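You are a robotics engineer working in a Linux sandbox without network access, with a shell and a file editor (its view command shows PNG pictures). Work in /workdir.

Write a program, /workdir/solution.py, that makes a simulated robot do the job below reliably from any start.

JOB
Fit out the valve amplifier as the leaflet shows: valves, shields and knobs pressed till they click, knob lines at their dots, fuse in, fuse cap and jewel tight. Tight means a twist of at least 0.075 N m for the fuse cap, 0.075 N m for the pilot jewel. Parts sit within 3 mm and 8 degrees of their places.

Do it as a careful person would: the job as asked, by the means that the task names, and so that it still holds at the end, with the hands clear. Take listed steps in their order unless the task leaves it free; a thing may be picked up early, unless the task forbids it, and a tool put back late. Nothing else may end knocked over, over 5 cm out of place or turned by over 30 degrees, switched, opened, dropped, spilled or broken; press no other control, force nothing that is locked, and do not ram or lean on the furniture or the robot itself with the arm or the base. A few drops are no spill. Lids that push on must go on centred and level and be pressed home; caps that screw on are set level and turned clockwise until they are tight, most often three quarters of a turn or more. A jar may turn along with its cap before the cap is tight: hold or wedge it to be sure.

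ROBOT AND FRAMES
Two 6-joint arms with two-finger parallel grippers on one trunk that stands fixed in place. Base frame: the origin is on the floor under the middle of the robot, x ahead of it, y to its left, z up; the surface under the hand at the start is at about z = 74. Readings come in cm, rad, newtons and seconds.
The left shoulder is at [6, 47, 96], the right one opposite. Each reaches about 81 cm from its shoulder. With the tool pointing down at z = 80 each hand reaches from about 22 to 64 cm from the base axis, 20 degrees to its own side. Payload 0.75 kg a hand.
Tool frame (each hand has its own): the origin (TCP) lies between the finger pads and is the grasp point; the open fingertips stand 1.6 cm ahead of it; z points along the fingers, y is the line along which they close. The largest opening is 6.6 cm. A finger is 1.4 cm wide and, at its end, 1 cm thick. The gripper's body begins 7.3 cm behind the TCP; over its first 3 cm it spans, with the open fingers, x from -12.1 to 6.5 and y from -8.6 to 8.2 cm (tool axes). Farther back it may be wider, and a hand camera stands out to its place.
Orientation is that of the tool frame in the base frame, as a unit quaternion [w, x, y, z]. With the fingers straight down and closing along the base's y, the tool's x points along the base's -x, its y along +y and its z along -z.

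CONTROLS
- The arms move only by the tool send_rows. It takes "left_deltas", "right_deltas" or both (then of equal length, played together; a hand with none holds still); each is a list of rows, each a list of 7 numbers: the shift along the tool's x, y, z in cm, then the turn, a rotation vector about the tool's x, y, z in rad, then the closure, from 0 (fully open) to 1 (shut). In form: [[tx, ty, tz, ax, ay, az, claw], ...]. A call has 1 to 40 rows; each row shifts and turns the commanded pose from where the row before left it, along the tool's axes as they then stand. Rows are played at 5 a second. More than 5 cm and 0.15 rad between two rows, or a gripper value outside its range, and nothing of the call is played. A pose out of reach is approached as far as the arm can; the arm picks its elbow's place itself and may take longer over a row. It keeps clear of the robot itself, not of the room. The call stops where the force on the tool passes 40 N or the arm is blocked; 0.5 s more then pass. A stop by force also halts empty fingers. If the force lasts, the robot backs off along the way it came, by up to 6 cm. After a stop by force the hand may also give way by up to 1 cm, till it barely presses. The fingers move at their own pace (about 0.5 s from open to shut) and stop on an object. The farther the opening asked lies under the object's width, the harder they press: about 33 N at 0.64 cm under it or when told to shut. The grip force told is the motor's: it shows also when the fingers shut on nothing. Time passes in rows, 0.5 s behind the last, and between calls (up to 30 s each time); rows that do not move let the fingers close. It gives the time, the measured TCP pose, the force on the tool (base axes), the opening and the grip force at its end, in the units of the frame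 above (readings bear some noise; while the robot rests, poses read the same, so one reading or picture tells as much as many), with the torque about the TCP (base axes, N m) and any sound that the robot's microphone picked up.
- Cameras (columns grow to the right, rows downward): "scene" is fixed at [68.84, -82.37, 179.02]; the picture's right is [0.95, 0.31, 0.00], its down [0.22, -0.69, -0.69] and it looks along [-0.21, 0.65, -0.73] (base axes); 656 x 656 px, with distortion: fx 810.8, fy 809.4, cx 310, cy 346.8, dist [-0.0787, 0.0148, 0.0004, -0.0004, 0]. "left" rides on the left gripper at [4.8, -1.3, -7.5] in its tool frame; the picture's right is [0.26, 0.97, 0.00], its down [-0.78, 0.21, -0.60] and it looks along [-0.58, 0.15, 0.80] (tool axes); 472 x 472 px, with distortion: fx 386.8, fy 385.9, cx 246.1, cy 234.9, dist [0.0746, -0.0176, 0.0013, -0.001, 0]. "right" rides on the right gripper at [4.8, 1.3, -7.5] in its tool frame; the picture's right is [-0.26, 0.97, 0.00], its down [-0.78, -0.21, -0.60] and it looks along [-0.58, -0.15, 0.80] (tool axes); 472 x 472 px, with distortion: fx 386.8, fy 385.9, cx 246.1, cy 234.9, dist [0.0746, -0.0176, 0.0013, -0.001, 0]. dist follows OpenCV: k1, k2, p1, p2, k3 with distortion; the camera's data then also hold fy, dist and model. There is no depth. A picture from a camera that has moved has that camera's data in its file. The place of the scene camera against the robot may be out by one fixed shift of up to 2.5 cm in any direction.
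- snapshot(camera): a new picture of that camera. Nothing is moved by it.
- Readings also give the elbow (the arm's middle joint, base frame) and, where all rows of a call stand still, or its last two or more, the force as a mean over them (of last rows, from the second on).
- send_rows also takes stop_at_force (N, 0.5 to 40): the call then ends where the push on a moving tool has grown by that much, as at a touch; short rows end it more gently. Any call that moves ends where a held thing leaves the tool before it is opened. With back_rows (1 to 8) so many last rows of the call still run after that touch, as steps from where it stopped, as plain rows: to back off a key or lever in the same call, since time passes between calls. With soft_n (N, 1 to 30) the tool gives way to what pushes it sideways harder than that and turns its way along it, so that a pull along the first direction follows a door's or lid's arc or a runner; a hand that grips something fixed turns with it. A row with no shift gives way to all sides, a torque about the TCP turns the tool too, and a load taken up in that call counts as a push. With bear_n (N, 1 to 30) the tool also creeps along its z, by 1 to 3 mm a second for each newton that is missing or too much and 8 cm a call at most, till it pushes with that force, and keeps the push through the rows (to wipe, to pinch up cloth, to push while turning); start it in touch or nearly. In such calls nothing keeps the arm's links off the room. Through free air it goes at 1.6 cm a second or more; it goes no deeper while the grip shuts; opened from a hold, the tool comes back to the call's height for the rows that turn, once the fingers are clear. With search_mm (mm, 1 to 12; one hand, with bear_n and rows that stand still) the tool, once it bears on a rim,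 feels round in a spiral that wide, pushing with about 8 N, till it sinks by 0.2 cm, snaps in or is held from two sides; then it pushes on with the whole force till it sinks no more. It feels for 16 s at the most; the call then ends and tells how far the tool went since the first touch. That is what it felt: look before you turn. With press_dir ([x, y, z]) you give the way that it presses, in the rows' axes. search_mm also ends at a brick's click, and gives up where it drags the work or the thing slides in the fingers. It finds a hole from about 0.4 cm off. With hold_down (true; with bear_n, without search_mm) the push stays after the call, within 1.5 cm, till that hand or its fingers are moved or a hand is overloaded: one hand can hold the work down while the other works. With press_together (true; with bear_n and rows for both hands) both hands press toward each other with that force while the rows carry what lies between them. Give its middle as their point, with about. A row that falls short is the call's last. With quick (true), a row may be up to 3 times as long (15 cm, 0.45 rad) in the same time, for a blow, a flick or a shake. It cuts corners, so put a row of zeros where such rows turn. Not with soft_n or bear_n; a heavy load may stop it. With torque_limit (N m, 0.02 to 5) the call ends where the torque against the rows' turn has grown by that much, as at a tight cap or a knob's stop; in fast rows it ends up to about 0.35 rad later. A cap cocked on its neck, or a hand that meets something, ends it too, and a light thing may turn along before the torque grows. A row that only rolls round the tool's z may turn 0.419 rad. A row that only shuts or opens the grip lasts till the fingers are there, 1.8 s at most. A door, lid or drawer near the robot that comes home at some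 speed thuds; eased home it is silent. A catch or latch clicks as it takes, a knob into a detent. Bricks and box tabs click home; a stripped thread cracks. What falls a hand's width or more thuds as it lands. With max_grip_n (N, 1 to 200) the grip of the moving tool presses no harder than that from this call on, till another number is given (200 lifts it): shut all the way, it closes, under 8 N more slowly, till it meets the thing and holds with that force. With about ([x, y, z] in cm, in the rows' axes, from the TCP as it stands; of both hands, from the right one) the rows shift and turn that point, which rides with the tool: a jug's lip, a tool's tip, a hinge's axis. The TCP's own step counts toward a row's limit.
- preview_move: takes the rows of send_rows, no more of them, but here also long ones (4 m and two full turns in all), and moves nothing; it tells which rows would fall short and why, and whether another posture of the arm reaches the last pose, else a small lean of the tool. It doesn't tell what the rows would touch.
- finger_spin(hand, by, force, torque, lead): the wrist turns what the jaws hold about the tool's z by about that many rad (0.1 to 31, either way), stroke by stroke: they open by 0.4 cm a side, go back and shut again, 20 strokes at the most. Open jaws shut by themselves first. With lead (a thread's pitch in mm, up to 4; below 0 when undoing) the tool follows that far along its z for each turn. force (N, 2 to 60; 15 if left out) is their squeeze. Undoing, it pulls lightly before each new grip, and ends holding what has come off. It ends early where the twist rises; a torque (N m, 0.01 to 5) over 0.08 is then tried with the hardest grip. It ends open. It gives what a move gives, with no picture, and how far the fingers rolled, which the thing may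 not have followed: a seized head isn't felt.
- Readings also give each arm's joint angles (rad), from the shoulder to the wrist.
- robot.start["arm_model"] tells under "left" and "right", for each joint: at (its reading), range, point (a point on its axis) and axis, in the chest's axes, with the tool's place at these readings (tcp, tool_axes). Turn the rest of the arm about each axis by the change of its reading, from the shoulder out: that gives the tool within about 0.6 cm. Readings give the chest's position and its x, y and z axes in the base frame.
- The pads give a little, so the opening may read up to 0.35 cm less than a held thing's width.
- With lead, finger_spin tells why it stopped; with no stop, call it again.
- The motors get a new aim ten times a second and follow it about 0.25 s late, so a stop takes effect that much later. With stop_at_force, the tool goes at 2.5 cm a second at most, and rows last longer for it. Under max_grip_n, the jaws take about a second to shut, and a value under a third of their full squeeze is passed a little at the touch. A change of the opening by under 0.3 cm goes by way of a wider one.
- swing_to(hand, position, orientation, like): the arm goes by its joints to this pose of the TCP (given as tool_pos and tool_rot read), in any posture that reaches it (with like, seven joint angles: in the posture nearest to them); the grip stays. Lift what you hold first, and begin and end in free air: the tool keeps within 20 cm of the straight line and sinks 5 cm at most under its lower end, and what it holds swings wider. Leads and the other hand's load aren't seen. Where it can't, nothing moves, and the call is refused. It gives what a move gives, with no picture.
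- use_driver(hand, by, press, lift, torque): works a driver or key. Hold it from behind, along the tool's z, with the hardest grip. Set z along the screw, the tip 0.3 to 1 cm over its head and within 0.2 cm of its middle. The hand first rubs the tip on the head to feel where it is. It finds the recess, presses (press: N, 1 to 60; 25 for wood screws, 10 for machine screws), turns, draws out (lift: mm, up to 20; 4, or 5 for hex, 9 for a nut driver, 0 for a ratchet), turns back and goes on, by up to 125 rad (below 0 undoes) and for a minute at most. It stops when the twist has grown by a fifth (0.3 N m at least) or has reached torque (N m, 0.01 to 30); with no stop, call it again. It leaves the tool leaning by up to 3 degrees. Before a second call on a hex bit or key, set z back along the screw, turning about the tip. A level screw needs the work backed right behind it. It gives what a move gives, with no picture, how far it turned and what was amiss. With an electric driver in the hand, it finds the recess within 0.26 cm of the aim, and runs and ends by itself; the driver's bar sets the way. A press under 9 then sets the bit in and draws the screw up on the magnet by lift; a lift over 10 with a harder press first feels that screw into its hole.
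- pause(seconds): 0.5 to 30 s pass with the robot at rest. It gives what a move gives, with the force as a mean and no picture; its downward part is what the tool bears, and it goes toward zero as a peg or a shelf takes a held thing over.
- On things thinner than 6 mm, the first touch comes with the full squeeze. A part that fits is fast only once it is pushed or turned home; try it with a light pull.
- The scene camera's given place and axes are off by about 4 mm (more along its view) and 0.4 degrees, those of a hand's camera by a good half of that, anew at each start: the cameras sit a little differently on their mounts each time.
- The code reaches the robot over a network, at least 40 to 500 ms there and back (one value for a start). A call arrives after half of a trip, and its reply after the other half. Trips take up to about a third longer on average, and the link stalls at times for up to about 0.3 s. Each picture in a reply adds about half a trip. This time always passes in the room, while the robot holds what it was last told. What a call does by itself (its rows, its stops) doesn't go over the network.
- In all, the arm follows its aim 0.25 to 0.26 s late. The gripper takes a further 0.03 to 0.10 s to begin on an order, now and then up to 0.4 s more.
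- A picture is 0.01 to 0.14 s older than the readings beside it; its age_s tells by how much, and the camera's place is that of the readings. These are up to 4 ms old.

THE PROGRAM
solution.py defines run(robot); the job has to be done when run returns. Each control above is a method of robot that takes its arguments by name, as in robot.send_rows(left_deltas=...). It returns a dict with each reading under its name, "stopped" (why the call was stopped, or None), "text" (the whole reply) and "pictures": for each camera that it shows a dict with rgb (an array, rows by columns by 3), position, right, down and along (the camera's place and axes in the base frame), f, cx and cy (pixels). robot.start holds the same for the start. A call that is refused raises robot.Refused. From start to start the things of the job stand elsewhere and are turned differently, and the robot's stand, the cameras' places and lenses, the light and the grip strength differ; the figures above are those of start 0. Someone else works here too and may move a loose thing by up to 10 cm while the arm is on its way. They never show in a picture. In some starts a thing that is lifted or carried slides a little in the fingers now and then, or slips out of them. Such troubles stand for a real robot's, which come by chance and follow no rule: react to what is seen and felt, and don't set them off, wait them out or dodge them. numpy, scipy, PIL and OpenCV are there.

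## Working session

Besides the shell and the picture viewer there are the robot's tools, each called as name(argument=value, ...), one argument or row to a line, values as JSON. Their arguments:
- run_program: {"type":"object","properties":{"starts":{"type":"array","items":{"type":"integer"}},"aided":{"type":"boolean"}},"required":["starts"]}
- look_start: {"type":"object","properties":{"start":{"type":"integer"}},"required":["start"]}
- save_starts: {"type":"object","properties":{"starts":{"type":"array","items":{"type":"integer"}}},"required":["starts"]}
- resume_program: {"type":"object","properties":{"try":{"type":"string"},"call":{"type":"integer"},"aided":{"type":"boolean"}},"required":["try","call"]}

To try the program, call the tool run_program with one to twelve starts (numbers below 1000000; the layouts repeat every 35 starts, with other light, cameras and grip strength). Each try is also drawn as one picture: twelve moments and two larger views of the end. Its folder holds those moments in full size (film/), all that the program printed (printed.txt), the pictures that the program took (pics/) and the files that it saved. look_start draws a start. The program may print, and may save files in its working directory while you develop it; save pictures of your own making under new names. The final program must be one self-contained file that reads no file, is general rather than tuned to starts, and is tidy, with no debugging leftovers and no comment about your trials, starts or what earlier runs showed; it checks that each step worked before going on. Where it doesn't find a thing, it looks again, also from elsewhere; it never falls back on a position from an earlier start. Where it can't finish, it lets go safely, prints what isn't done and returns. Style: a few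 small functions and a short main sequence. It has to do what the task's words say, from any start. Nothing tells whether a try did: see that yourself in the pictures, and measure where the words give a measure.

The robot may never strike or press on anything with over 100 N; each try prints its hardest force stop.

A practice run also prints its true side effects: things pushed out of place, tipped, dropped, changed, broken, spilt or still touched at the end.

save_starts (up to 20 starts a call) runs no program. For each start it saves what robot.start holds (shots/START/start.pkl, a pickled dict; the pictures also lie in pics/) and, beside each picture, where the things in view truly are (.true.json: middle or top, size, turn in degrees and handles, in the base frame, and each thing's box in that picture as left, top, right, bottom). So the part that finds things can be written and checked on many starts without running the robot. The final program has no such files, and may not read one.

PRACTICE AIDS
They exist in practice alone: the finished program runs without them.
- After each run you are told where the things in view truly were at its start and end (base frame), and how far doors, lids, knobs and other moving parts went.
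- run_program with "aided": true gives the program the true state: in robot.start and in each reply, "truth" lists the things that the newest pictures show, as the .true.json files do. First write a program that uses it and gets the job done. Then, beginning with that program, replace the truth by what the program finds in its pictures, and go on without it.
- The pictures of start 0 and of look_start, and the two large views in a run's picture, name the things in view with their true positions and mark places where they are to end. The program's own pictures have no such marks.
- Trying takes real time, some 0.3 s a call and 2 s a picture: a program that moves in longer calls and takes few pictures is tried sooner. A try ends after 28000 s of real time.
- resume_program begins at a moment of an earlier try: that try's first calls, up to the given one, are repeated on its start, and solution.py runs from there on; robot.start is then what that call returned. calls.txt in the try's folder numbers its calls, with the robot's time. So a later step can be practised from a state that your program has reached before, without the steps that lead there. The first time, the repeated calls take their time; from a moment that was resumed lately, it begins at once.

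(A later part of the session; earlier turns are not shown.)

```bash
cd /workdir; cat runs/052_start54/log.txt | grep -v " pic " | cut -c1-170; cat runs/052_start54/printed.txt
```

```text
[5 3s] take right 22 y90 2 [-1.  0.  0.]
[8 3s] cap 16
[13 3s] cap a-29 sq200 limNone F3.0 grip 19.8 ok True went 29 T 0.20/0.09 lag [-1.  8. 15.] 16 snap
[18 3s] cap a-29 sq200 limNone F3.0 grip 20.2 ok True went 29 T 0.18/0.06 lag [5. 6. 3.] 16 snap
[23 3s] cap a-29 sq200 limNone F3.0 grip 19.8 ok True went 29 T 0.21/0.05 lag [-1.  8. 11.] 16 snap
[29 3s] cap a-59 sq200 limNone F3.0 grip 19.7 ok True went 59 T 0.30/0.14 lag [-1.  2. 10.] 16 snap
[34 3s] cap a-59 sq200 limNone F3.0 grip 20.4 ok True went 59 T 0.29/0.10 lag [-8.  2. 22.] 16 snap
[39 3s] cap a-59 sq200 lim0.08 F3.0 grip 20.1 ok True went 59 T 0.19/-0.05 lag [-1.  2. 10.] 16 snap
[44 3s] cap a-59 sq0 lim0.08 F1e-06 grip 0.1 ok True went 60 T -0.07/-0.05 lag [ 1.  3. -3.] 16 snap
[49 4s] cap a-59 sq200 lim0.15 F3.0 grip 20.3 ok True went 59 T 0.13/0.00 lag [-5.  4. 16.] 16 snap
[53 4s] cap a-59 sq0 lim0.15 F1e-06 grip 0.1 ok True went 60 T 0.08/0.05 lag [-2. 12.  2.] 16 snap
[59 4s] cap a-59 sq200 lim0.25 F3.0 grip 19.8 ok True went 59 T 0.29/0.15 lag [ 3.  1. 10.] 16 snap
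[63 4s] cap a-59 sq0 lim0.25 F1e-06 grip 0.0 ok True went 60 T 0.06/0.09 lag [-4.  8. -1.] 16 snap
[68 4s] cap a-59 sq200 lim0.4 F3.0 grip 19.7 ok True went 59 T 0.27/0.10 lag [-6.  3. 21.] 16 snap
[73 4s] cap a-59 sq0 lim0.4 F1e-06 grip 0.0 ok True went 60 T 0.06/0.07 lag [-7.  6.  7.] 16 snap
[78 4s] cap a59 sq200 limNone F3.0 grip 20.1 ok True went 59 T -0.03/-0.08 lag [ 6.  5. -8.] 16 snap
[83 4s] cap a59 sq200 limNone F3.0 grip 19.7 ok True went 59 T -0.10/0.02 lag [1. 3. 3.] 16 snap
[90 4s] cap a-29 sq200 lim0.08 F3.0 grip 19.4 ok True went 30 T -0.01/0.00 lag [-7.  5.  7.] 16 snap
[96 4s] cap a-29 sq4 limNone F3.0 grip 5.3 ok True went 30 T 0.08/0.08 lag [-8. 13. 13.] 16 snap
[103 4s] cap a-29 sq4 limNone F3.0 grip 4.7 ok True went 30 T 0.04/-0.02 lag [-7.  8.  8.] 16 snap
[111 4s] cap a-29 sq4 limNone F3.0 grip 5.2 ok True went 29 T 0.08/0.12 lag [2. 6. 1.] 16 snap
[118 4s] cap a-29 sq4 limNone F3.0 grip 4.4 ok True went 29 T 0.11/0.07 lag [-3.  1.  5.] 16 snap
[123 4s] cap a-29 sq6 limNone F3.0 grip 5.4 ok True went 30 T 0.06/0.04 lag [ 4.  6. -2.] 16 snap
[129 4s] cap a-29 sq6 limNone F3.0 grip 5.4 ok True went 30 T 0.06/-0.07 lag [-2.  6.  3.] 16 snap
[134 4s] cap a-29 sq8 limNone F3.0 grip 8.3 ok True went 29 T 0.11/-0.01 lag [-3. -1.  7.] 16 snap
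[140 4s] cap a-29 sq8 limNone F3.0 grip 7.7 ok True went 29 T 0.18/-0.05 lag [-9. -2. 16.] 16 snap
[146 4s] cap a-29 sq12 limNone F3.0 grip 12.0 ok True went 29 T 0.15/0.04 lag [-3.  3.  7.] 16 snap
[155 5s] cap a-29 sq12 limNone F3.0 grip 10.4 ok True went 30 T 0.19/-0.12 lag [-6. -0. 14.] 16 snap
[161 5s] cap a-29 sq20 limNone F3.0 grip 19.9 ok True went 30 T 0.17/-0.08 lag [-1.  1.  8.] 16 snap
[167 5s] cap a-29 sq20 limNone F3.0 grip 19.9 ok True went 29 T 0.22/0.15 lag [1. 5. 9.] 16 snap
[172 5s] cap a-29 sq200 limNone F3.0 grip 20.0 ok True went 29 T 0.16/0.01 lag [4. 4. 6.] 16 snap
[177 5s] cap a-29 sq200 limNone F3.0 grip 20.0 ok True went 29 T 0.21/0.06 lag [-4.  9. 16.] 16 snap
[183 5s] take right 0 y90 4 [-1.  0.  0.]
[187 5s] jewel 16
[193 5s] jewel a-29 sq200 limNone F3.0 grip 19.5 ok True went 30 T 0.17/0.02 lag [ 2.  1. 14.] 16 snap
[200 5s] jewel a-29 sq200 limNone F3.0 grip 20.1 ok True went 29 T 0.22/0.04 lag [ 4.  2. 20.] 16 snap
[206 5s] jewel a-29 sq200 limNone F3.0 grip 19.5 ok True went 29 T 0.22/0.01 lag [ 3. -4. 16.] 16 snap
[214 5s] jewel a-59 sq200 limNone F3.0 grip 19.5 ok True went 60 T 0.19/0.09 lag [ 4.  6. 20.] 16 snap
[221 6s] jewel a-59 sq200 limNone F3.0 grip 19.9 ok True went 60 T 0.28/0.06 lag [ 5. 13. 17.] 16 snap
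[226 6s] jewel a-59 sq200 lim0.08 F3.0 grip 19.4 ok True went 60 T 0.16/0.09 lag [ 4.  6. 16.] 16 snap
[232 6s] jewel a-59 sq0 lim0.08 F1e-06 grip 0.1 ok True went 60 T 0.04/0.05 lag [-0. -2.  5.] 16 snap
[237 6s] jewel a-59 sq200 lim0.15 F3.0 grip 20.2 ok True went 60 T 0.00/0.08 lag [3. 7. 5.] 16 snap
[243 6s] jewel a-59 sq0 lim0.15 F1e-06 grip 0.1 ok True went 60 T -0.04/0.00 lag [-2. -1.  6.] 16 snap
[251 6s] jewel a-59 sq200 lim0.25 F3.0 grip 19.8 ok True went 59 T 0.22/0.01 lag [ 2.  8. 18.] 16 snap
[258 6s] jewel a-59 sq0 lim0.25 F1e-06 grip 0.0 ok True went 60 T 0.04/0.04 lag [-0. -2.  7.] 16 snap
[264 6s] jewel a-59 sq200 lim0.4 F3.0 grip 19.9 ok True went 60 T 0.20/0.09 lag [ 4.  5. 17.] 16 snap
[269 6s] jewel a-59 sq0 lim0.4 F1e-06 grip 0.1 ok True went 60 T 0.08/0.02 lag [-1. -2. 10.] 16 snap
[275 6s] jewel a59 sq200 limNone F3.0 grip 20.0 ok True went 60 T 0.00/-0.02 lag [ 4. -3. -1.] 16 snap
[284 6s] jewel a59 sq200 limNone F3.0 grip 20.1 ok True went 60 T -0.06/-0.06 lag [ 1. -3. -6.] 16 snap
[291 6s] jewel a-29 sq200 lim0.08 F3.0 grip 19.8 ok True went 30 T 0.06/-0.01 lag [-1. -1.  7.] 16 snap
[298 6s] jewel a-29 sq4 limNone F3.0 grip 5.4 ok True went 30 T 0.00/0.00 lag [-1. -1.  4.] 16 snap
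[306 6s] jewel a-29 sq4 limNone F3.0 grip 5.9 ok True went 30 T -0.04/0.03 lag [ 1. -1.  2.] 16 snap
[312 6s] jewel a-29 sq4 limNone F3.0 grip 5.2 ok True went 30 T 0.02/0.05 lag [5. 2. 6.] 16 snap
[319 7s] jewel a-29 sq4 limNone F3.0 grip 4.1 ok True went 31 T 0.07/-0.01 lag [ 4. -3. -0.] 16 snap
[326 7s] jewel a-29 sq6 limNone F3.0 grip 3.5 ok True went 30 T 0.06/0.02 lag [-1.  4.  7.] 16 snap
[332 7s] jewel a-29 sq6 limNone F3.0 grip 5.5 ok True went 30 T 0.08/0.02 lag [ 2. -3.  7.] 16 snap
[339 7s] jewel a-29 sq8 limNone F3.0 grip 7.6 ok True went 30 T 0.13/-0.01 lag [ 2.  2. 10.] 16 snap
[345 7s] jewel a-29 sq8 limNone F3.0 grip 6.6 ok True went 30 T 0.13/0.07 lag [ 2. -1. 17.] 16 snap
[350 7s] jewel a-29 sq12 limNone F3.0 grip 11.2 ok True went 30 T 0.20/0.03 lag [ 1.  1. 15.] 16 snap
[356 7s] jewel a-29 sq12 limNone F3.0 grip 11.4 ok True went 30 T 0.09/0.06 lag [ 5. -1.  7.] 16 snap
[363 7s] jewel a-29 sq20 limNone F3.0 grip 19.7 ok True went 29 T 0.18/0.06 lag [ 2. -2. 12.] 16 snap
[370 7s] jewel a-29 sq20 limNone F3.0 grip 19.8 ok True went 30 T 0.16/0.06 lag [ 1. -0.  9.] 16 snap
[376 7s] jewel a-29 sq200 limNone F3.0 grip 19.7 ok True went 29 T 0.20/0.05 lag [ 2. -1. 13.] 16 snap
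[383 7s] jewel a-29 sq200 limNone F3.0 grip 20.2 ok True went 30 T 0.20/0.07 lag [-0. -3. 15.] 16 snap
```

View /workdir/runs/052_start54/film.png

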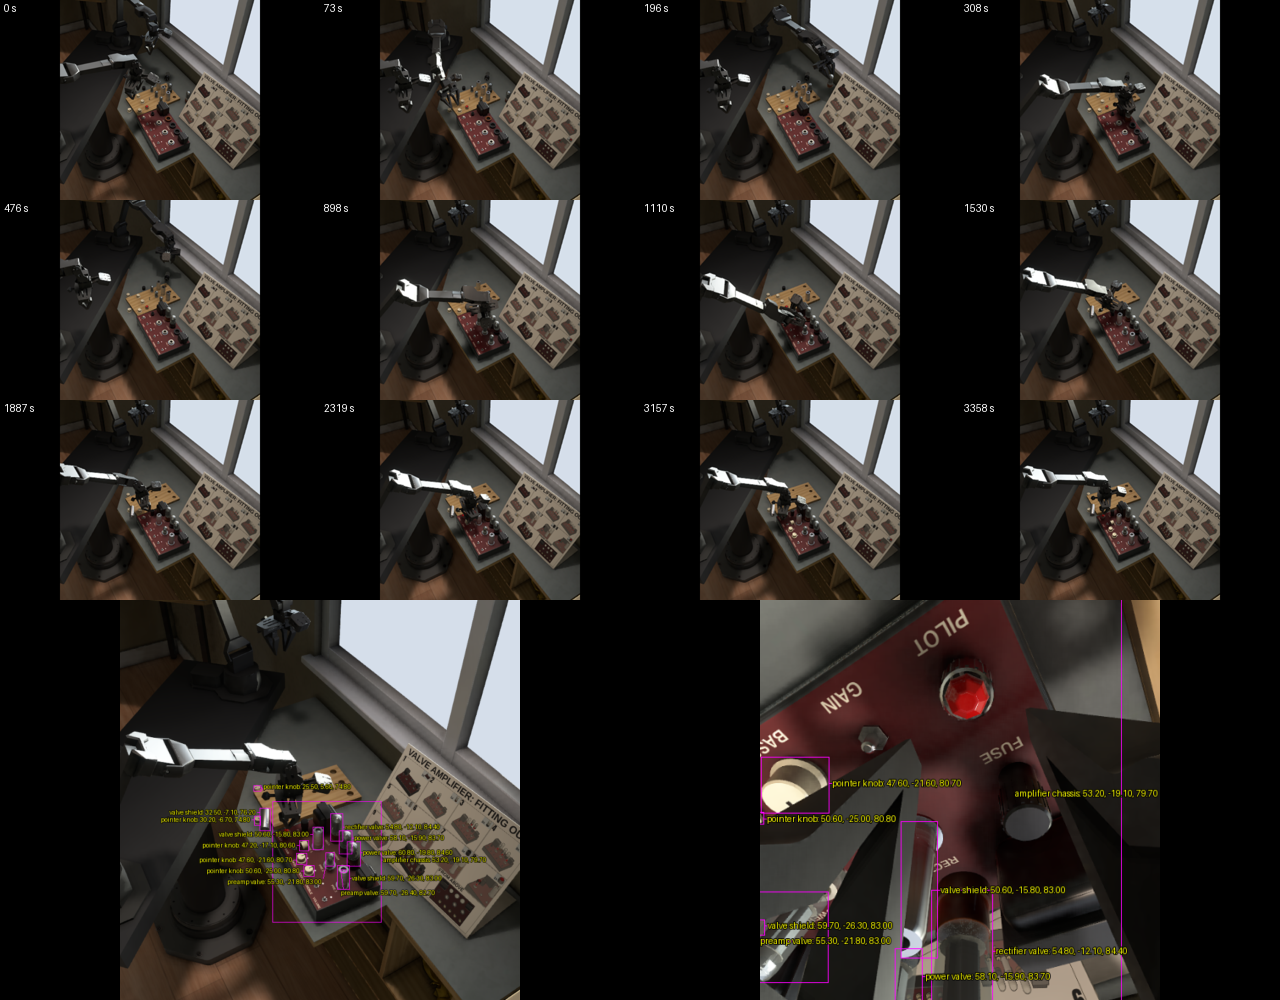

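```bash
cd /workdir && ls && wc src/*.py && cat mk.sh && cat src/a_geom.py src/b_rig.py src/c_arm.py
```

```text
D0.pkl
an1.py
an2.py
an3.py
an4.py
bigd.pkl
bm.py
cam.py
capb.pkl
capd.pkl
e10.py
e11.py
e12.py
e13.py
e14.py
e15.py
e16.py
e17.py
e18.py
e19.py
e2.py
e20.py
e21.py
e22.py
e23.py
e3.py
e4.py
e5.py
e6.py
e7.py
e8.py
e9.py
ed.py
hb.py
kin.py
lay.py
layouts.pkl
ld.py
lf.py
lg.py
lg.sh
mk.sh
mk1.py
mk2.py
mo.sh
mock.py
model0.pkl
mont.py
o1.txt
o2.txt
ob.pkl
p1.py
p2.py
pics
pt.sh
pv.py
runs
shots
show.py
solution.py
src
src_bak1
src_bak2
src_bak3
src_bak4
src_bak5
src_old
st.py
start0
sv.py
t1.py
t10.py
t100.py
t101.py
t102.py
t103.py
t104.py
t11.py
t12.py
t13.py
t14.py
t15.py
t16.py
t17.py
t18.py
t19.py
t2.py
t20.py
t21.py
t22.py
t23.py
t24.py
t25.py
t26.py
t27.py
t28.py
t3.py
t30.py
t31.py
t32.py
t33.py
t34.py
t35.py
t36.py
t37.py
t4.py
t40.py
t41.py
t41a.py
t42.py
t43.py
t44.py
t45.py
t46.py
t47.py
t48.py
t49.py
t5.py
t50.py
t51.py
t6.py
t60.py
t61.py
t62.py
t63.py
t64.py
t65.py
t66.py
t67.py
t68.py
t7.py
t70.py
t71.py
t72.py
t73.py
t74.py
t75.py
t76.py
t8.py
t80.py
t81.py
t82.py
t83.py
t84.py
t85.py
t86.py
t87.py
t88.py
t89.py
t9.py
t90.py
t91.py
t92.py
t93.py
t94.py
t95.py
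t96.py
t97.py
t98.py
t99.py
truth.py
v
x_dev.py
x_dev_old.py
   132    710   5029 src/a_geom.py
   228   1572  11814 src/b_rig.py
   167   1092   8492 src/c_arm.py
    78    684   4507 src/d_shape.py
   111    690   5325 src/e_world.py
   119    828   6046 src/f_move.py
    90    651   5141 src/g_see.py
   290   2216  16561 src/h_find.py
   181   1401  10274 src/i_plan.py
   215   1346  10351 src/j_hand.py
   236   1619  11865 src/k_seat.py
   153    706   6345 src/m_main.py
  2000  13515 101750 total
cat src/[a-y]_*.py x_dev.py $1 > solution.py
"""Fit out the valve amplifier. Lengths are in cm, angles in rad, poses are 4 x 4 matrices."""
from collections import Counter, namedtuple
from contextlib import suppress
from copy import copy
from functools import cached_property

import cv2
import numpy as np
from scipy.ndimage import gaussian_filter1d, map_coordinates, maximum_filter, maximum_filter1d, minimum_filter1d
from scipy.sparse.csgraph import dijkstra
from scipy.spatial.transform import Rotation

DEG = np.pi / 180
UP = np.array([0.0, 0.0, 1.0])


# ---------------------------------------------------------------- geometry

def shift(x=0.0, y=0.0, z=0.0):
    T = np.tile(np.eye(4), np.broadcast(x, y, z).shape + (1, 1))
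    T[..., 0, 3], T[..., 1, 3], T[..., 2, 3] = x, y, z
    return T


def turn(axis, angle):
    i, j = {'x': (1, 2), 'y': (2, 0), 'z': (0, 1)}[axis]
    T = np.tile(np.eye(4), np.shape(angle) + (1, 1))
    T[..., i, i] = T[..., j, j] = np.cos(angle)
    T[..., j, i], T[..., i, j] = np.sin(angle), -np.sin(angle)
    return T


def step(v):
    """The pose that shifts by v[:3] and turns by the rotation vector v[3:]."""
    T = shift(*v[:3])
    T[:3, :3] = cv2.Rodrigues(np.array(v[3:], float))[0]
    return T


def gap(A, B):
    """The step, in A's axes, that leads from A to B."""
    D = inv(A) @ B
    return np.r_[D[:3, 3], Rotation.from_matrix(D[:3, :3]).as_rotvec()]


def place(T, points):
    return np.asarray(points, float) @ np.swapaxes(T[..., :3, :3], -1, -2) + T[..., None, :3, 3]


def grid(*axes):
    return np.stack(np.meshgrid(*axes, indexing='ij'), -1).reshape(-1, len(axes))


def unit(v):
    return v / norm(v)


def wrap(angle):
    return (angle + np.pi) % (2 * np.pi) - np.pi


inv, norm = np.linalg.inv, np.linalg.norm


# ---------------------------------------------------------------- kinematics

SIDE = {'left': -1, 'right': 1}
UPPER_ARM, FOREARM, HAND, ELBOW_SET = 30.587, 30.0, 19.975, 0.196
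JOINT_MIN = np.array([-3.05, -1.815, 0.035, -3.05, -1.83, -3.05])
JOINT_MAX = np.array([3.05, 1.222, 3.107, 3.05, 2.2, 3.05])


def shoulder(hand):
    return np.array([6.0, -47.0 * SIDE[hand], 96.0])


def forward(hand, q):
    s, q = SIDE[hand], np.moveaxis(q, -1, 0)
    return (shift(*shoulder(hand)) @ turn('z', s * q[0]) @ turn('y', q[1] + ELBOW_SET) @ shift(z=UPPER_ARM)
            @ turn('y', q[2] - ELBOW_SET) @ shift(z=FOREARM) @ turn('z', s * q[3]) @ turn('y', q[4])
            @ turn('z', s * q[5]) @ shift(z=HAND))


def inverse(hand, T):
    """Joint angles for tool poses; an arm that falls short comes out stretched straight."""
    s, wrist = SIDE[hand], T[..., :3, 3] - HAND * T[..., :3, 2] - shoulder(hand)
    far, waist = norm(wrist, axis=-1), np.arctan2(wrist[..., 1], wrist[..., 0])
    bend = np.arccos(np.clip((far ** 2 - UPPER_ARM ** 2 - FOREARM ** 2) / (2 * UPPER_ARM * FOREARM), -1, 1))
    lean = np.arccos(wrist[..., 2] / far) - np.arctan2(FOREARM * np.sin(bend), UPPER_ARM + FOREARM * np.cos(bend))
    M = turn('y', -lean - bend) @ turn('z', -waist) @ T
    return np.stack([s * waist, lean - ELBOW_SET, bend + ELBOW_SET, s * np.arctan2(M[..., 1, 2], M[..., 0, 2]),
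                     np.arccos(np.clip(M[..., 2, 2], -1, 1)), s * np.arctan2(M[..., 2, 1], -M[..., 2, 0])], -1)


def read_pose(reply, hand):
    T = shift(*reply[hand + '_tool_pos'])
    T[:3, :3] = Rotation.from_quat(np.roll(reply[hand + '_tool_rot'], -1)).as_matrix()
    return T


def camera_pose(picture):
    T = shift(*picture['position'])
    T[:3, :3] = Rotation.from_matrix(np.c_[picture['right'], picture['down'], picture['along']]).as_matrix()
    return T


# ---------------------------------------------------------------- the gripper's body

PAD = shift(0.37, 0, 1.0)
FINGER = np.array([[-7.5, -2.5, 3.0, 0.6, 2.7], [-5.0, -2.4, 2.9, 0.6, 2.7], [-3.0, -1.7, 2.3, 0.35, 2.4],
                   [0.0, -0.8, 1.4, 0.0, 0.9], [1.68, -0.1, 0.93, 0.0, 0.15]])  # z, x from, x to, y from, y to
BLOCKS = [([-2.5, -7.7, -10.3], [2.8, 7.7, -7.3]), ([3.4, -2.6, -9.2], [6.5, 2.6, -6.4]),
          ([-12.1, -2.6, -14.0], [-4.0, 2.6, -9.5]), ([-3.3, -3.3, -23.0], [3.3, 3.3, -11.0])]
BODY = np.concatenate([grid(*(np.linspace(a, b, 2 + int((b - a) / 2.2)) for a, b in zip(*block))) for block in BLOCKS])


def finger_section(z):
    return [np.interp(z, FINGER[:, 0], FINGER[:, i]) for i in range(1, 5)]


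def hand_points(opening):
    """Points that outline the gripper, and the room that each of them needs."""
    z, across, out, side = grid([1.68, 1.0, 0.2, -0.8, -2, -3.2, -4.5, -6], [0, 0.5, 1], [0, 1], [-1, 1]).T
    x0, x1, y0, y1 = finger_section(z)
    points = np.r_[np.c_[x0 + across * (x1 - x0), side * (opening / 2 + y0 + out * (y1 - y0)), z], BODY]
    return points, np.interp(points[:, 2], [-8, -3, 1.68], [0.5, 0.3, 0.1])


def in_fingers(points, opening, margin):
    x, y, z = np.moveaxis(points, -1, 0)
    (x0, x1, y0, y1), y = finger_section(z), abs(y) - opening / 2
    return (z < 1.68 + margin) & (x > x0 - margin) & (x < x1 + margin) & (y > y0 - margin / 3) & (y < y1 + margin)


# ---------------------------------------------------------------- cameras and calibration

TABLE, PLATE = 74.0, 79.7
LABELS = [('PILOT', -11.21, -7.89, 2.36), ('GAIN', -6.21, -7.89, 1.98), ('BASS', -1.69, -7.89, 2.21),
          ('MIDDLE', 2.81, -7.89, 3.18), ('TREBLE', 7.29, -7.89, 3.36), ('VOLUME', 11.77, -7.89, 3.46),
          ('FUSE', -11.0, -2.19, 2.11), ('PRE 1', -4.21, -2.09, 2.38), ('PRE 2', 2.84, -2.09, 2.33),
          ('PRE 3', 9.86, -2.09, 2.33), ('RECT', -4.2, 3.13, 2.19), ('POWER', 0.78, 3.13, 3.01),
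          ('POWER', 5.58, 3.13, 3.01)] + [('.', -6.2 + 4.5 * i, -3.95, 0.54) for i in range(5)]


class View:
    """A picture, freed of its lens distortion, together with the best known pose of its camera."""
    WAYS = 12

    def __init__(self, picture, pose):
        self.pose, self.size = pose, len(picture['rgb'])
        self.lens = np.array([[picture['f'], 0, picture['cx']], [0, picture['fy'], picture['cy']], [0, 0, 1]])
        u, v = cv2.initUndistortRectifyMap(self.lens, np.array(picture['dist'], float), None, self.lens,
                                           (self.size, self.size), cv2.CV_32FC1)
        self.rgb = cv2.remap(picture['rgb'], u, v, cv2.INTER_CUBIC, borderMode=cv2.BORDER_REPLICATE)
        self.valid = np.pad(((np.minimum(u, v) > 2) & (np.maximum(u, v) < self.size - 3))[1:-1, 1:-1], 1)

    def moved(self, pose):
        twin = copy(self)
        twin.pose = pose
        return twin

    def pixels(self, points, pose=None):
        pose = self.pose if pose is None else pose
        h = (points - pose[:3, 3]) @ pose[:3, :3] @ self.lens.T
        return h[..., :2] / np.maximum(h[..., 2:], 0.1)

    def sample(self, image, points, *layer):
        u, v = np.moveaxis(np.clip(self.pixels(points), 0, self.size - 1).astype(int), -1, 0)
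        return image[(*layer, v, u)]

    def flat(self, image, frame, half_x, half_y, scale):
        """The image as it lies on the xy plane of a frame, with scale pixels to the cm."""
        nx, ny = round(half_x * scale), round(half_y * scale)
        warp = self.lens @ (inv(self.pose) @ frame)[:3, [0, 1, 3]] @ [[1, 0, -nx], [0, 1, -ny], [0, 0, scale]]
        return cv2.warpPerspective(image, warp, (2 * nx + 1, 2 * ny + 1), flags=cv2.WARP_INVERSE_MAP | 1)

    def shows(self, points):
        """Which points lie in the picture and are not behind the camera's own fingers."""
        local, eye = place(self.eye @ inv(self.pose), points), self.eye[:3, 3]
        far = norm(local - eye, axis=1)[:, None]
        probes = eye + (local - eye) / far * np.minimum(np.linspace(2, 12, 26)[:, None, None], far - 0.1)
        return self.sample(self.valid, points) & ~in_fingers(probes, self.opening, 0.0).any(0)

    @cached_property
    def free(self):
        """The pixels that show the room rather than the fingers."""
        cover = np.zeros((self.size, self.size), np.uint8)
        for side in (-1, 1):
            corners = [(x, side * (self.opening / 2 + y), z) for z, *xy in FINGER[1:] for x in xy[:2] for y in xy[2:]]
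            cv2.fillConvexPoly(cover, cv2.convexHull(np.int32(self.pixels(np.array(corners), self.eye))), 1)
        return self.valid & (maximum_filter(cover, 11) == 0)

    @cached_property
    def edges(self):
        """For each direction, how far a pixel stands out as a sharp edge (0 to 255)."""
        image, (x, y) = np.sqrt(self.rgb.astype(np.float32) + 20), np.meshgrid(*[np.arange(-5, 6)] * 2)
        maps = []
        for angle in np.arange(self.WAYS) * np.pi / self.WAYS:
            across, along = x * np.cos(angle) + y * np.sin(angle), y * np.cos(angle) - x * np.sin(angle)
            kernel = across * np.exp(-across ** 2 / 1.5 - along ** 2 / 10)
            slope = cv2.filter2D(image, -1, kernel / (kernel * across).sum())
            slope = np.sqrt(cv2.transform(slope * slope, np.ones((1, 3))))
            maps.append(np.clip(slope / (cv2.GaussianBlur(slope, (0, 0), 3.0) + 0.04) - 0.9, 0, 1.7) * 150)
        return np.array(maps, np.uint8)

    @cached_property
    def coarse(self):
        """The edges, widened, and less what any direction would find there."""
        wide = maximum_filter(self.edges, (1, 5, 5))
        return np.int8((wide - 0.8 * wide.mean(0)) / 2) * self.free

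    @cached_property
    def busy(self):
        return maximum_filter(cv2.blur(self.edges.max(0), (5, 5)), 25) > 60

    def across(self, points, ways):
        """Pixels of edge points, the edges' normals in the picture and the numbers of their directions."""
        uv = self.pixels(points)
        normal = (self.pixels(points + 0.02 * ways) - uv)[:, ::-1] * [1, -1]
        normal /= norm(normal, axis=1)[:, None] + 1e-12
        return uv, normal, np.rint(np.arctan2(normal[:, 1], normal[:, 0]) / np.pi * self.WAYS).astype(int) % self.WAYS


def lettering(text, width, scale):
    """A label of the chassis as a flat picture."""
    ink = np.zeros((120, 600), np.uint8)
    if text == '.':
        cv2.circle(ink, (60, 60), 50, 255, -1)
    cv2.putText(ink, text, (20, 80), cv2.FONT_HERSHEY_SIMPLEX, 2.0, 255, 8)
    x, y, w, h = cv2.boundingRect(ink)
    ink = cv2.resize(ink[y:y + h, x:x + w][::-1], (round(width * 100), 54 if text == '.' else 60))
    ink = cv2.GaussianBlur(np.pad(ink, 60).astype(np.float32), (0, 0), 50 / scale + 2)
    size = [2 * round(half * scale) + 1 for half in (width / 2 + 0.2, 0.5)]
    warp = np.c_[np.eye(2) * 100 / scale, (np.array(ink.shape[::-1]) - 1) / 2 - (np.array(size) - 1) * 50 / scale]
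    return cv2.warpAffine(ink, warp, size, flags=cv2.WARP_INVERSE_MAP | cv2.INTER_LINEAR)


def best_match(image, pattern):
    """Score and offset from the middle, in pixels, of the best match of a pattern."""
    grain = np.random.default_rng(0).normal(0, 0.004, image.shape).astype(np.float32)
    score = np.pad(cv2.matchTemplate(image + grain, pattern, cv2.TM_CCOEFF_NORMED), 1, constant_values=-1)
    j, i = np.unravel_index(score.argmax(), score.shape)
    fine = [(a - c) / (2 * (a - 2 * b + c) - 1e-9) for a, b, c in (score[j, i - 1:i + 2], score[j - 1:j + 2, i])]
    return score[j, i], np.array([i, j]) + fine - (np.array(score.shape[::-1]) - 1) / 2


def find_board(view, image, pattern, height, scale, around):
    """Score and pose (x, y, yaw) of a flat pattern anywhere within 36 cm of a point."""
    found = []
    for yaw in np.arange(-180, 180, 3) * DEG:
        frame = shift(*around[:2], height) @ turn('z', yaw)
        score, offset = best_match(view.flat(image, frame, 36, 36, scale), pattern)
        found.append((score, np.r_[place(frame, [np.r_[offset / scale, 0]])[0, :2], yaw]))
    return max(found, key=lambda f: f[0])


def redness(rgb):
    red, green, _ = cv2.split(np.float32(rgb))
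    return np.clip((red - green) / (red + green + 12), 0.05, 0.3) - 0.1


def plate_pattern(scale):
    x, y = np.meshgrid(np.arange(-15.5, 15.51, 1 / scale), np.arange(-10.5, 10.51, 1 / scale))
    red = ((abs(x) < 14) & (abs(y) < 9) & ~((y > 2.5) & (abs(x) > 7.8))).astype(np.float32)
    for _, lx, ly, width in LABELS:
        red[(abs(x - lx) < width / 2) & (abs(y - ly) < 0.35)] = 0.2
    for sx, sy in [(0.8, 5.8), (5.6, 5.8), (-4.2, 0.2), (2.8, 0.2), (9.8, 0.2), (-11, -0.4)]:
        red[np.hypot(x - sx, y - sy) < 1.7] = 0
    return cv2.GaussianBlur(red, (0, 0), 1)


def find_labels(view, chassis, reach):
    """Places on the chassis and pixels of the labels seen within reach of where they are expected."""
    red, green, _ = cv2.split(np.float32(view.rgb))
    white, scale, found = np.minimum((green + 6) / (red + 12), 1), 10 if reach > 0.6 else 25, []
    for text, x, y, width in LABELS:
        frame = chassis @ shift(x, y)
        ends = view.pixels(place(frame, [[-width / 2, 0, 0], [width / 2, 0, 0]]))
        if ends.min() < 10 or ends.max() > view.size - 11 or (text == '.' and reach > 0.6):
            continue
        patch = view.flat(white, frame, width / 2 + 0.2 + reach, 0.5 + reach, scale)
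        score, offset = best_match(patch, lettering(text, width, scale))
        if score > (0.85 if text == '.' else 0.62) and abs(offset).max() < reach * scale - 1:
            found.append([x, y, 0, *view.pixels(place(frame, [np.r_[offset / scale, 0]]))[0], score])
    return np.array(found).reshape(-1, 6)


def solve(residual, x, spread, rounds=6):
    """Robust Gauss-Newton fit about a prior x with covariance spread: result, covariance, residuals."""
    prior, stiff, x = x, inv(spread), x.copy()
    for k in range(rounds):
        r = residual(x)
        J = np.array([residual(x + d) - r for d in np.eye(len(x)) * 1e-4]).T / 1e-4
        weight = 1 / (1 + (r / max(2.0, 2 * np.median(abs(r)))) ** 2)
        H = J.T * weight @ J + stiff
        x -= np.linalg.solve(H, J.T @ (weight * r) + stiff @ (x - prior))
    return x, inv(H), residual(x)


class Rig:
    """Kalman estimate of each arm's joint offsets and camera mount, and of the chassis pose."""
    ARM = np.r_[0.02, 0.03, 0.03, 0.04, 0.06, 0.04, [0.2] * 3, [0.006] * 3]
    CREEP = np.r_[0.01, 0.01, 0.0005]
    SHOT = np.r_[[0.03] * 3, [0.0015] * 3]

    def __init__(self, start):
        self.mount = {h: inv(read_pose(start, h)) @ camera_pose(start['pictures'][h]) for h in SIDE}
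        self.x, self.spread = np.zeros(27), np.diag(np.r_[self.ARM, self.ARM, self.CREEP] ** 2)

    def offsets(self, hand, x=None):
        return (self.x if x is None else x)[12 * (hand == 'right'):][:12]

    def chassis(self, x=None):
        x = self.x if x is None else x
        return shift(*x[24:26], PLATE) @ turn('z', x[26])

    def tool(self, hand, q, x=None):
        return forward(hand, q + self.offsets(hand, x)[:6])

    def eye(self, hand, x=None):
        """The camera's pose in the tool frame."""
        return self.mount[hand] @ step(self.offsets(hand, x)[6:])

    def view(self, hand, picture, opening):
        q = inverse(hand, camera_pose(picture) @ inv(self.mount[hand]))
        view = View(picture, self.tool(hand, q) @ self.eye(hand))
        view.hand, view.q, view.eye, view.opening, view.labels = hand, q, self.eye(hand), opening, 0
        return view

    def match(self, view, pose, reaches):
        """Fit the estimate to the labels found from a guess of the view's pose; the first result counts them."""
        n, chassis = len(self.x), self.chassis()
        spread = np.diag(np.r_[np.zeros(24), self.CREEP, self.SHOT] ** 2)
        spread[:n, :n] += self.spread

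        def camera(x):
            return self.tool(view.hand, view.q, x) @ self.eye(view.hand, x) @ step(x[n:])

        for reach in reaches:
            found = find_labels(view.moved(pose), chassis, reach)
            if len(found) < (4 if reach > 0.6 else 2):
                return 0, None, None, None
            x, after, misses = solve(lambda x: (view.pixels(place(self.chassis(x), found[:, :3]), camera(x))
                                                - found[:, 3:5]).ravel() / 0.3, np.r_[self.x, np.zeros(6)], spread)
            pose, chassis = camera(x), self.chassis(x)
        good = int((norm(misses.reshape(-1, 2), axis=1) < 4).sum())
        view.shot=x[n:]/self.SHOT  #DBG
        return good * (good >= 0.6 * len(found)), x[:n], after[:n, :n], pose

    def learn(self, view, wide=False):
        """Refine the estimate and the view's pose by the labels in it; wide searches for labels that are far off."""
        best = 0, None, None, None
        for pan in sorted(grid(*[np.arange(-10, 11, 5) * DEG] * 2), key=norm)[:25 if wide else 1]:
            found = self.match(view, view.pose @ step([0, 0, 0, *pan, 0]), (1.8, 0.8, 0.4) if wide else (0.4,))
            best = max(best, found, key=lambda f: f[0])
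            if best[0] >= 11:
                break
        if best[0] >= (8 if wide else 2):
            view.labels, self.x, self.spread, view.pose = best
        return view.labels


# ---------------------------------------------------------------- arms

class Arm:
    """One arm, steered by its joints, with the lag that friction and weight cause in each of them made up for."""
    SAG, SAG_BY_REACH = np.array([[0, -27, -3, -1, -2, 0], [0, -24, 10, 0, 0, 0]]) / 1000
    SLACK, SLACK_BY_REACH = np.array([[2.3, 20, 7.5, 2.5, 4, 2], [0, 7, 0, 0, 0, 0]]) / 1000
    DOUBT = np.array([1.5, 6, 4, 2, 2.5, 2]) / 1000
    STIFFNESS = np.array([43, 265, 227, 10, 37, 10.4])  # N m a rad
    SHARES = np.array([0.02, 0.1, 0.003, 1, 1, 0.3])
    SUPPLE = STIFFNESS < 100

    def __init__(self, robot, rig, hand):
        self.robot, self.rig, self.hand = robot, rig, hand
        self.claw, self.sag, self.part, self.hold, self.views = 0.0, self.SAG, None, None, []
        self.heard, self.clicks = '', 0
        self.note(robot.start)
        self.take_charge()

    def note(self, reply):
        self.reply, self.q = reply, inverse(self.hand, read_pose(reply, self.hand))
        self.opening, sound = reply[self.hand + '_opening'], str(reply.get('heard', ''))
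        self.heard += sound
        self.clicks += sound.count('snap') - sound.count('pop')

    @property
    def pose(self):
        return self.rig.tool(self.hand, self.q)

    @property
    def holding(self):
        return self.part is not None and self.part.shape.thickness - 0.33 < self.opening < 2 * self.part.shape.radius + 0.3

    @property
    def clicked(self):
        """Whether a part was heard to snap in, and not to pop out again since."""
        return self.heard.rfind('snap') > self.heard.rfind('pop')

    def joints(self, pose):
        return inverse(self.hand, pose) - self.rig.offsets(self.hand)[:6]

    def miss(self, pose):
        """The way from the tip, which is the foot of a held part or else between the pads, to its place at a pose."""
        return ((pose - self.pose) @ self.tip)[:3, 3]

    @property
    def tip(self):
        return PAD if self.part is None or self.part.seat else self.hold

    def levers(self, point):
        """How a point that rides with the tool moves with each joint."""
        places = (forward(self.hand, self.q + np.r_[np.zeros((1, 6)), np.eye(6) * 1e-5]) @ point)[:, :3, 3]
        return (places[1:] - places[0]).T / 1e-5

    def lag(self, q, way):
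        """How far the aim must lead each joint while that rises (way 1), rests (0) or falls (-1)."""
        reach = np.sin(q[1] + ELBOW_SET) - 0.7
        return self.sag + self.SAG_BY_REACH * reach + way * (self.SLACK + self.SLACK_BY_REACH * reach)

    def take_charge(self):
        """Order the arm to where it is, so that its aim is known again after the robot has changed it."""
        self.aim, self.adrift, self.played = np.clip(self.q + self.lag(self.q, 0), JOINT_MIN, JOINT_MAX), True, 0
        pose = forward(self.hand, self.aim)
        with suppress(self.robot.Refused):
            self.note(self.robot.swing_to(
                hand=self.hand, position=pose[:3, 3].tolist(), like=np.insert(self.aim, 2, 0).tolist(),
                orientation=np.roll(Rotation.from_matrix(pose[:3, :3]).as_quat(), 1).tolist()))
            self.adrift = bool(self.reply['stopped'])
        LOG('charge REFUSED') if self.adrift else 0  #DBG

    def refresh(self):
        """Take charge anew before fine work, since the robot's aim strays over many rows."""
        if self.played > 90:
            self.take_charge()

    def send(self, aims, rest=1, **options):
        """Play joint aims, one a row where they lie close enough; False if the robot stopped short."""
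        aims = [self.aim, *(np.clip(aim, JOINT_MIN, JOINT_MAX) for aim in aims)]
        poses = forward(self.hand, np.array(aims[:1] + [q for a, b in zip(aims, aims[1:]) for q in self.rows(a, b, 4.2)]))
        rows = [[*map(float, gap(a, b)), self.claw] for a, b in zip(poses, poses[1:])]
        rows, stopped = rows + [[0.0] * 6 + [self.claw]] * rest, False
        self.played += len(rows)
        while rows and not stopped:
            self.note(self.robot.send_rows(**{self.hand + '_deltas': rows[:40]}, **options))
            rows, stopped = rows[40:], bool(self.reply['stopped'])
            self.adrift |= stopped or 'out of reach' in self.reply['text']
        self.aim = aims[-1]
        if self.adrift:
            self.take_charge()
        return not stopped and abs(aims[-1] - self.q).max() < 0.3

    def rows(self, start, goal, pace):
        poses = forward(self.hand, np.linspace(start, goal, 5))
        size = np.array([gap(a, b) for a, b in zip(poses, poses[1:])]) * 4
        count = 1 + int(max(norm(size[:, :3], axis=1).max() / pace, norm(size[:, 3:], axis=1).max() / 0.13))
        return list(np.linspace(start, goal, count + 1)[1:])

    def follow(self, path, pace=3.0, free=True, rest=1):
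        """Go through joint postures at pace cm a row, taking up the slack of a joint before it reverses."""
        aims, at, aim, run = [self.aim], self.q, self.aim, np.zeros(6)
        for q in path:
            way = np.sign(q - at) * (abs(q - at) > 6e-4)
            lag = np.where(way, self.lag(q, way), aim - at)
            if abs(at + lag - aim).max() > 0.012:
                aims.append(aim + 0.85 * (at + lag - aim))
            aims += self.rows(aims[-1], q + lag, pace)
            at, aim, run = q, q + lag, np.where(run * way > 0, run, 0) + q - at
        easing = [aims[-2] + (aim - aims[-2]) * share for share in (0.55, 0.82, 0.95)] if rest else []
        done = self.send(aims[1:-1] + easing + [aim], rest)
        if done and free and rest and np.allclose(self.aim, aim):
            surprise = np.clip(aim - self.q - self.lag(self.q, way), -2 * self.DOUBT, 2 * self.DOUBT)
            self.sag = np.clip(self.sag + 0.5 * surprise * (abs(run * way) > 3 * self.DOUBT),
                               self.SAG - 3.5 * self.DOUBT, self.SAG + 3.5 * self.DOUBT)
        return done

    def line(self, pose, pace=1.2):
        """Move the tool straight to a pose."""
        start, way = self.pose, gap(self.pose, pose)
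        count = 1 + int(norm(way[:3]) / 1.5 + norm(way[3:]) / 0.15)
        return self.follow([self.joints(start @ step(way * (i + 1) / count)) for i in range(count)], pace)

    def nudge(self, way):
        """Shift the tip a little, sideways by the wrist, which has the least slack; False if that was stopped."""
        levers, lead = self.levers(self.tip), self.aim - self.q
        shares = self.SHARES * [1, not 0 < way[2] < 0.15, 1, 1, 1, 1]
        want = shares * (np.linalg.solve(levers * shares @ levers.T + np.diag([5, 5, 5 + 999 * (not shares[1])]), way) @ levers)
        sense = np.sign(want) * (abs(want) > 0.0004)
        edge = self.lag(self.q, sense)
        lead = sense * np.maximum(sense * lead, sense * edge - self.DOUBT / 2) + (sense == 0) * (0.7 * lead + 0.3 * edge)
        lead = np.clip(lead, self.lag(self.q, -1) - 2.5 * self.DOUBT, self.lag(self.q, 1) + 2.5 * self.DOUBT)
        return self.send([self.q + lead + want * share for share in (0.4, 0.7, 0.85)])

    def settle(self, pose, tolerance=0.1, tries=4):
        """Creep up on a pose close by; tells how far off the tip remains."""
        for _ in range(tries):
            way = self.miss(pose)
            if norm(way * [1, 1, 0.5]) < tolerance:
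                break
            if not (self.line(pose) if norm(way) > 0.6 else self.nudge(way)):
                return np.inf
        return norm(self.miss(pose))

    def reach(self, pose, tolerance=0.1, pace=1.2):
        """Go straight toward a pose and creep the last bit; tells how far off the pads remain."""
        self.refresh()
        way = gap(pose, self.pose)
        far = max(norm(way[:3]), 10 * norm(way[3:]))
        if far > 0.8 and not self.line(pose @ step(way * 0.2 / far), pace):
            return np.inf
        return self.settle(pose, tolerance)

    def grip(self, width=0.0, **options):
        self.claw = float(np.clip(1 - width / 6.6, 0, 1))
        self.send([], 2, **options)

    def push(self, force):
        """What to add to a joint aim so that the fingertips push down with a force."""
        return -self.levers(PAD)[2] / 100 * force / self.STIFFNESS

    def look(self, wide=False):
        picture = self.robot.snapshot(camera=self.hand)['pictures'][self.hand]
        view = self.rig.view(self.hand, picture, self.opening)
        self.rig.learn(view, wide)
        note_picture(self, picture, view)  #DBG
        self.views = self.views[-2:] + [view]
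        return view
```

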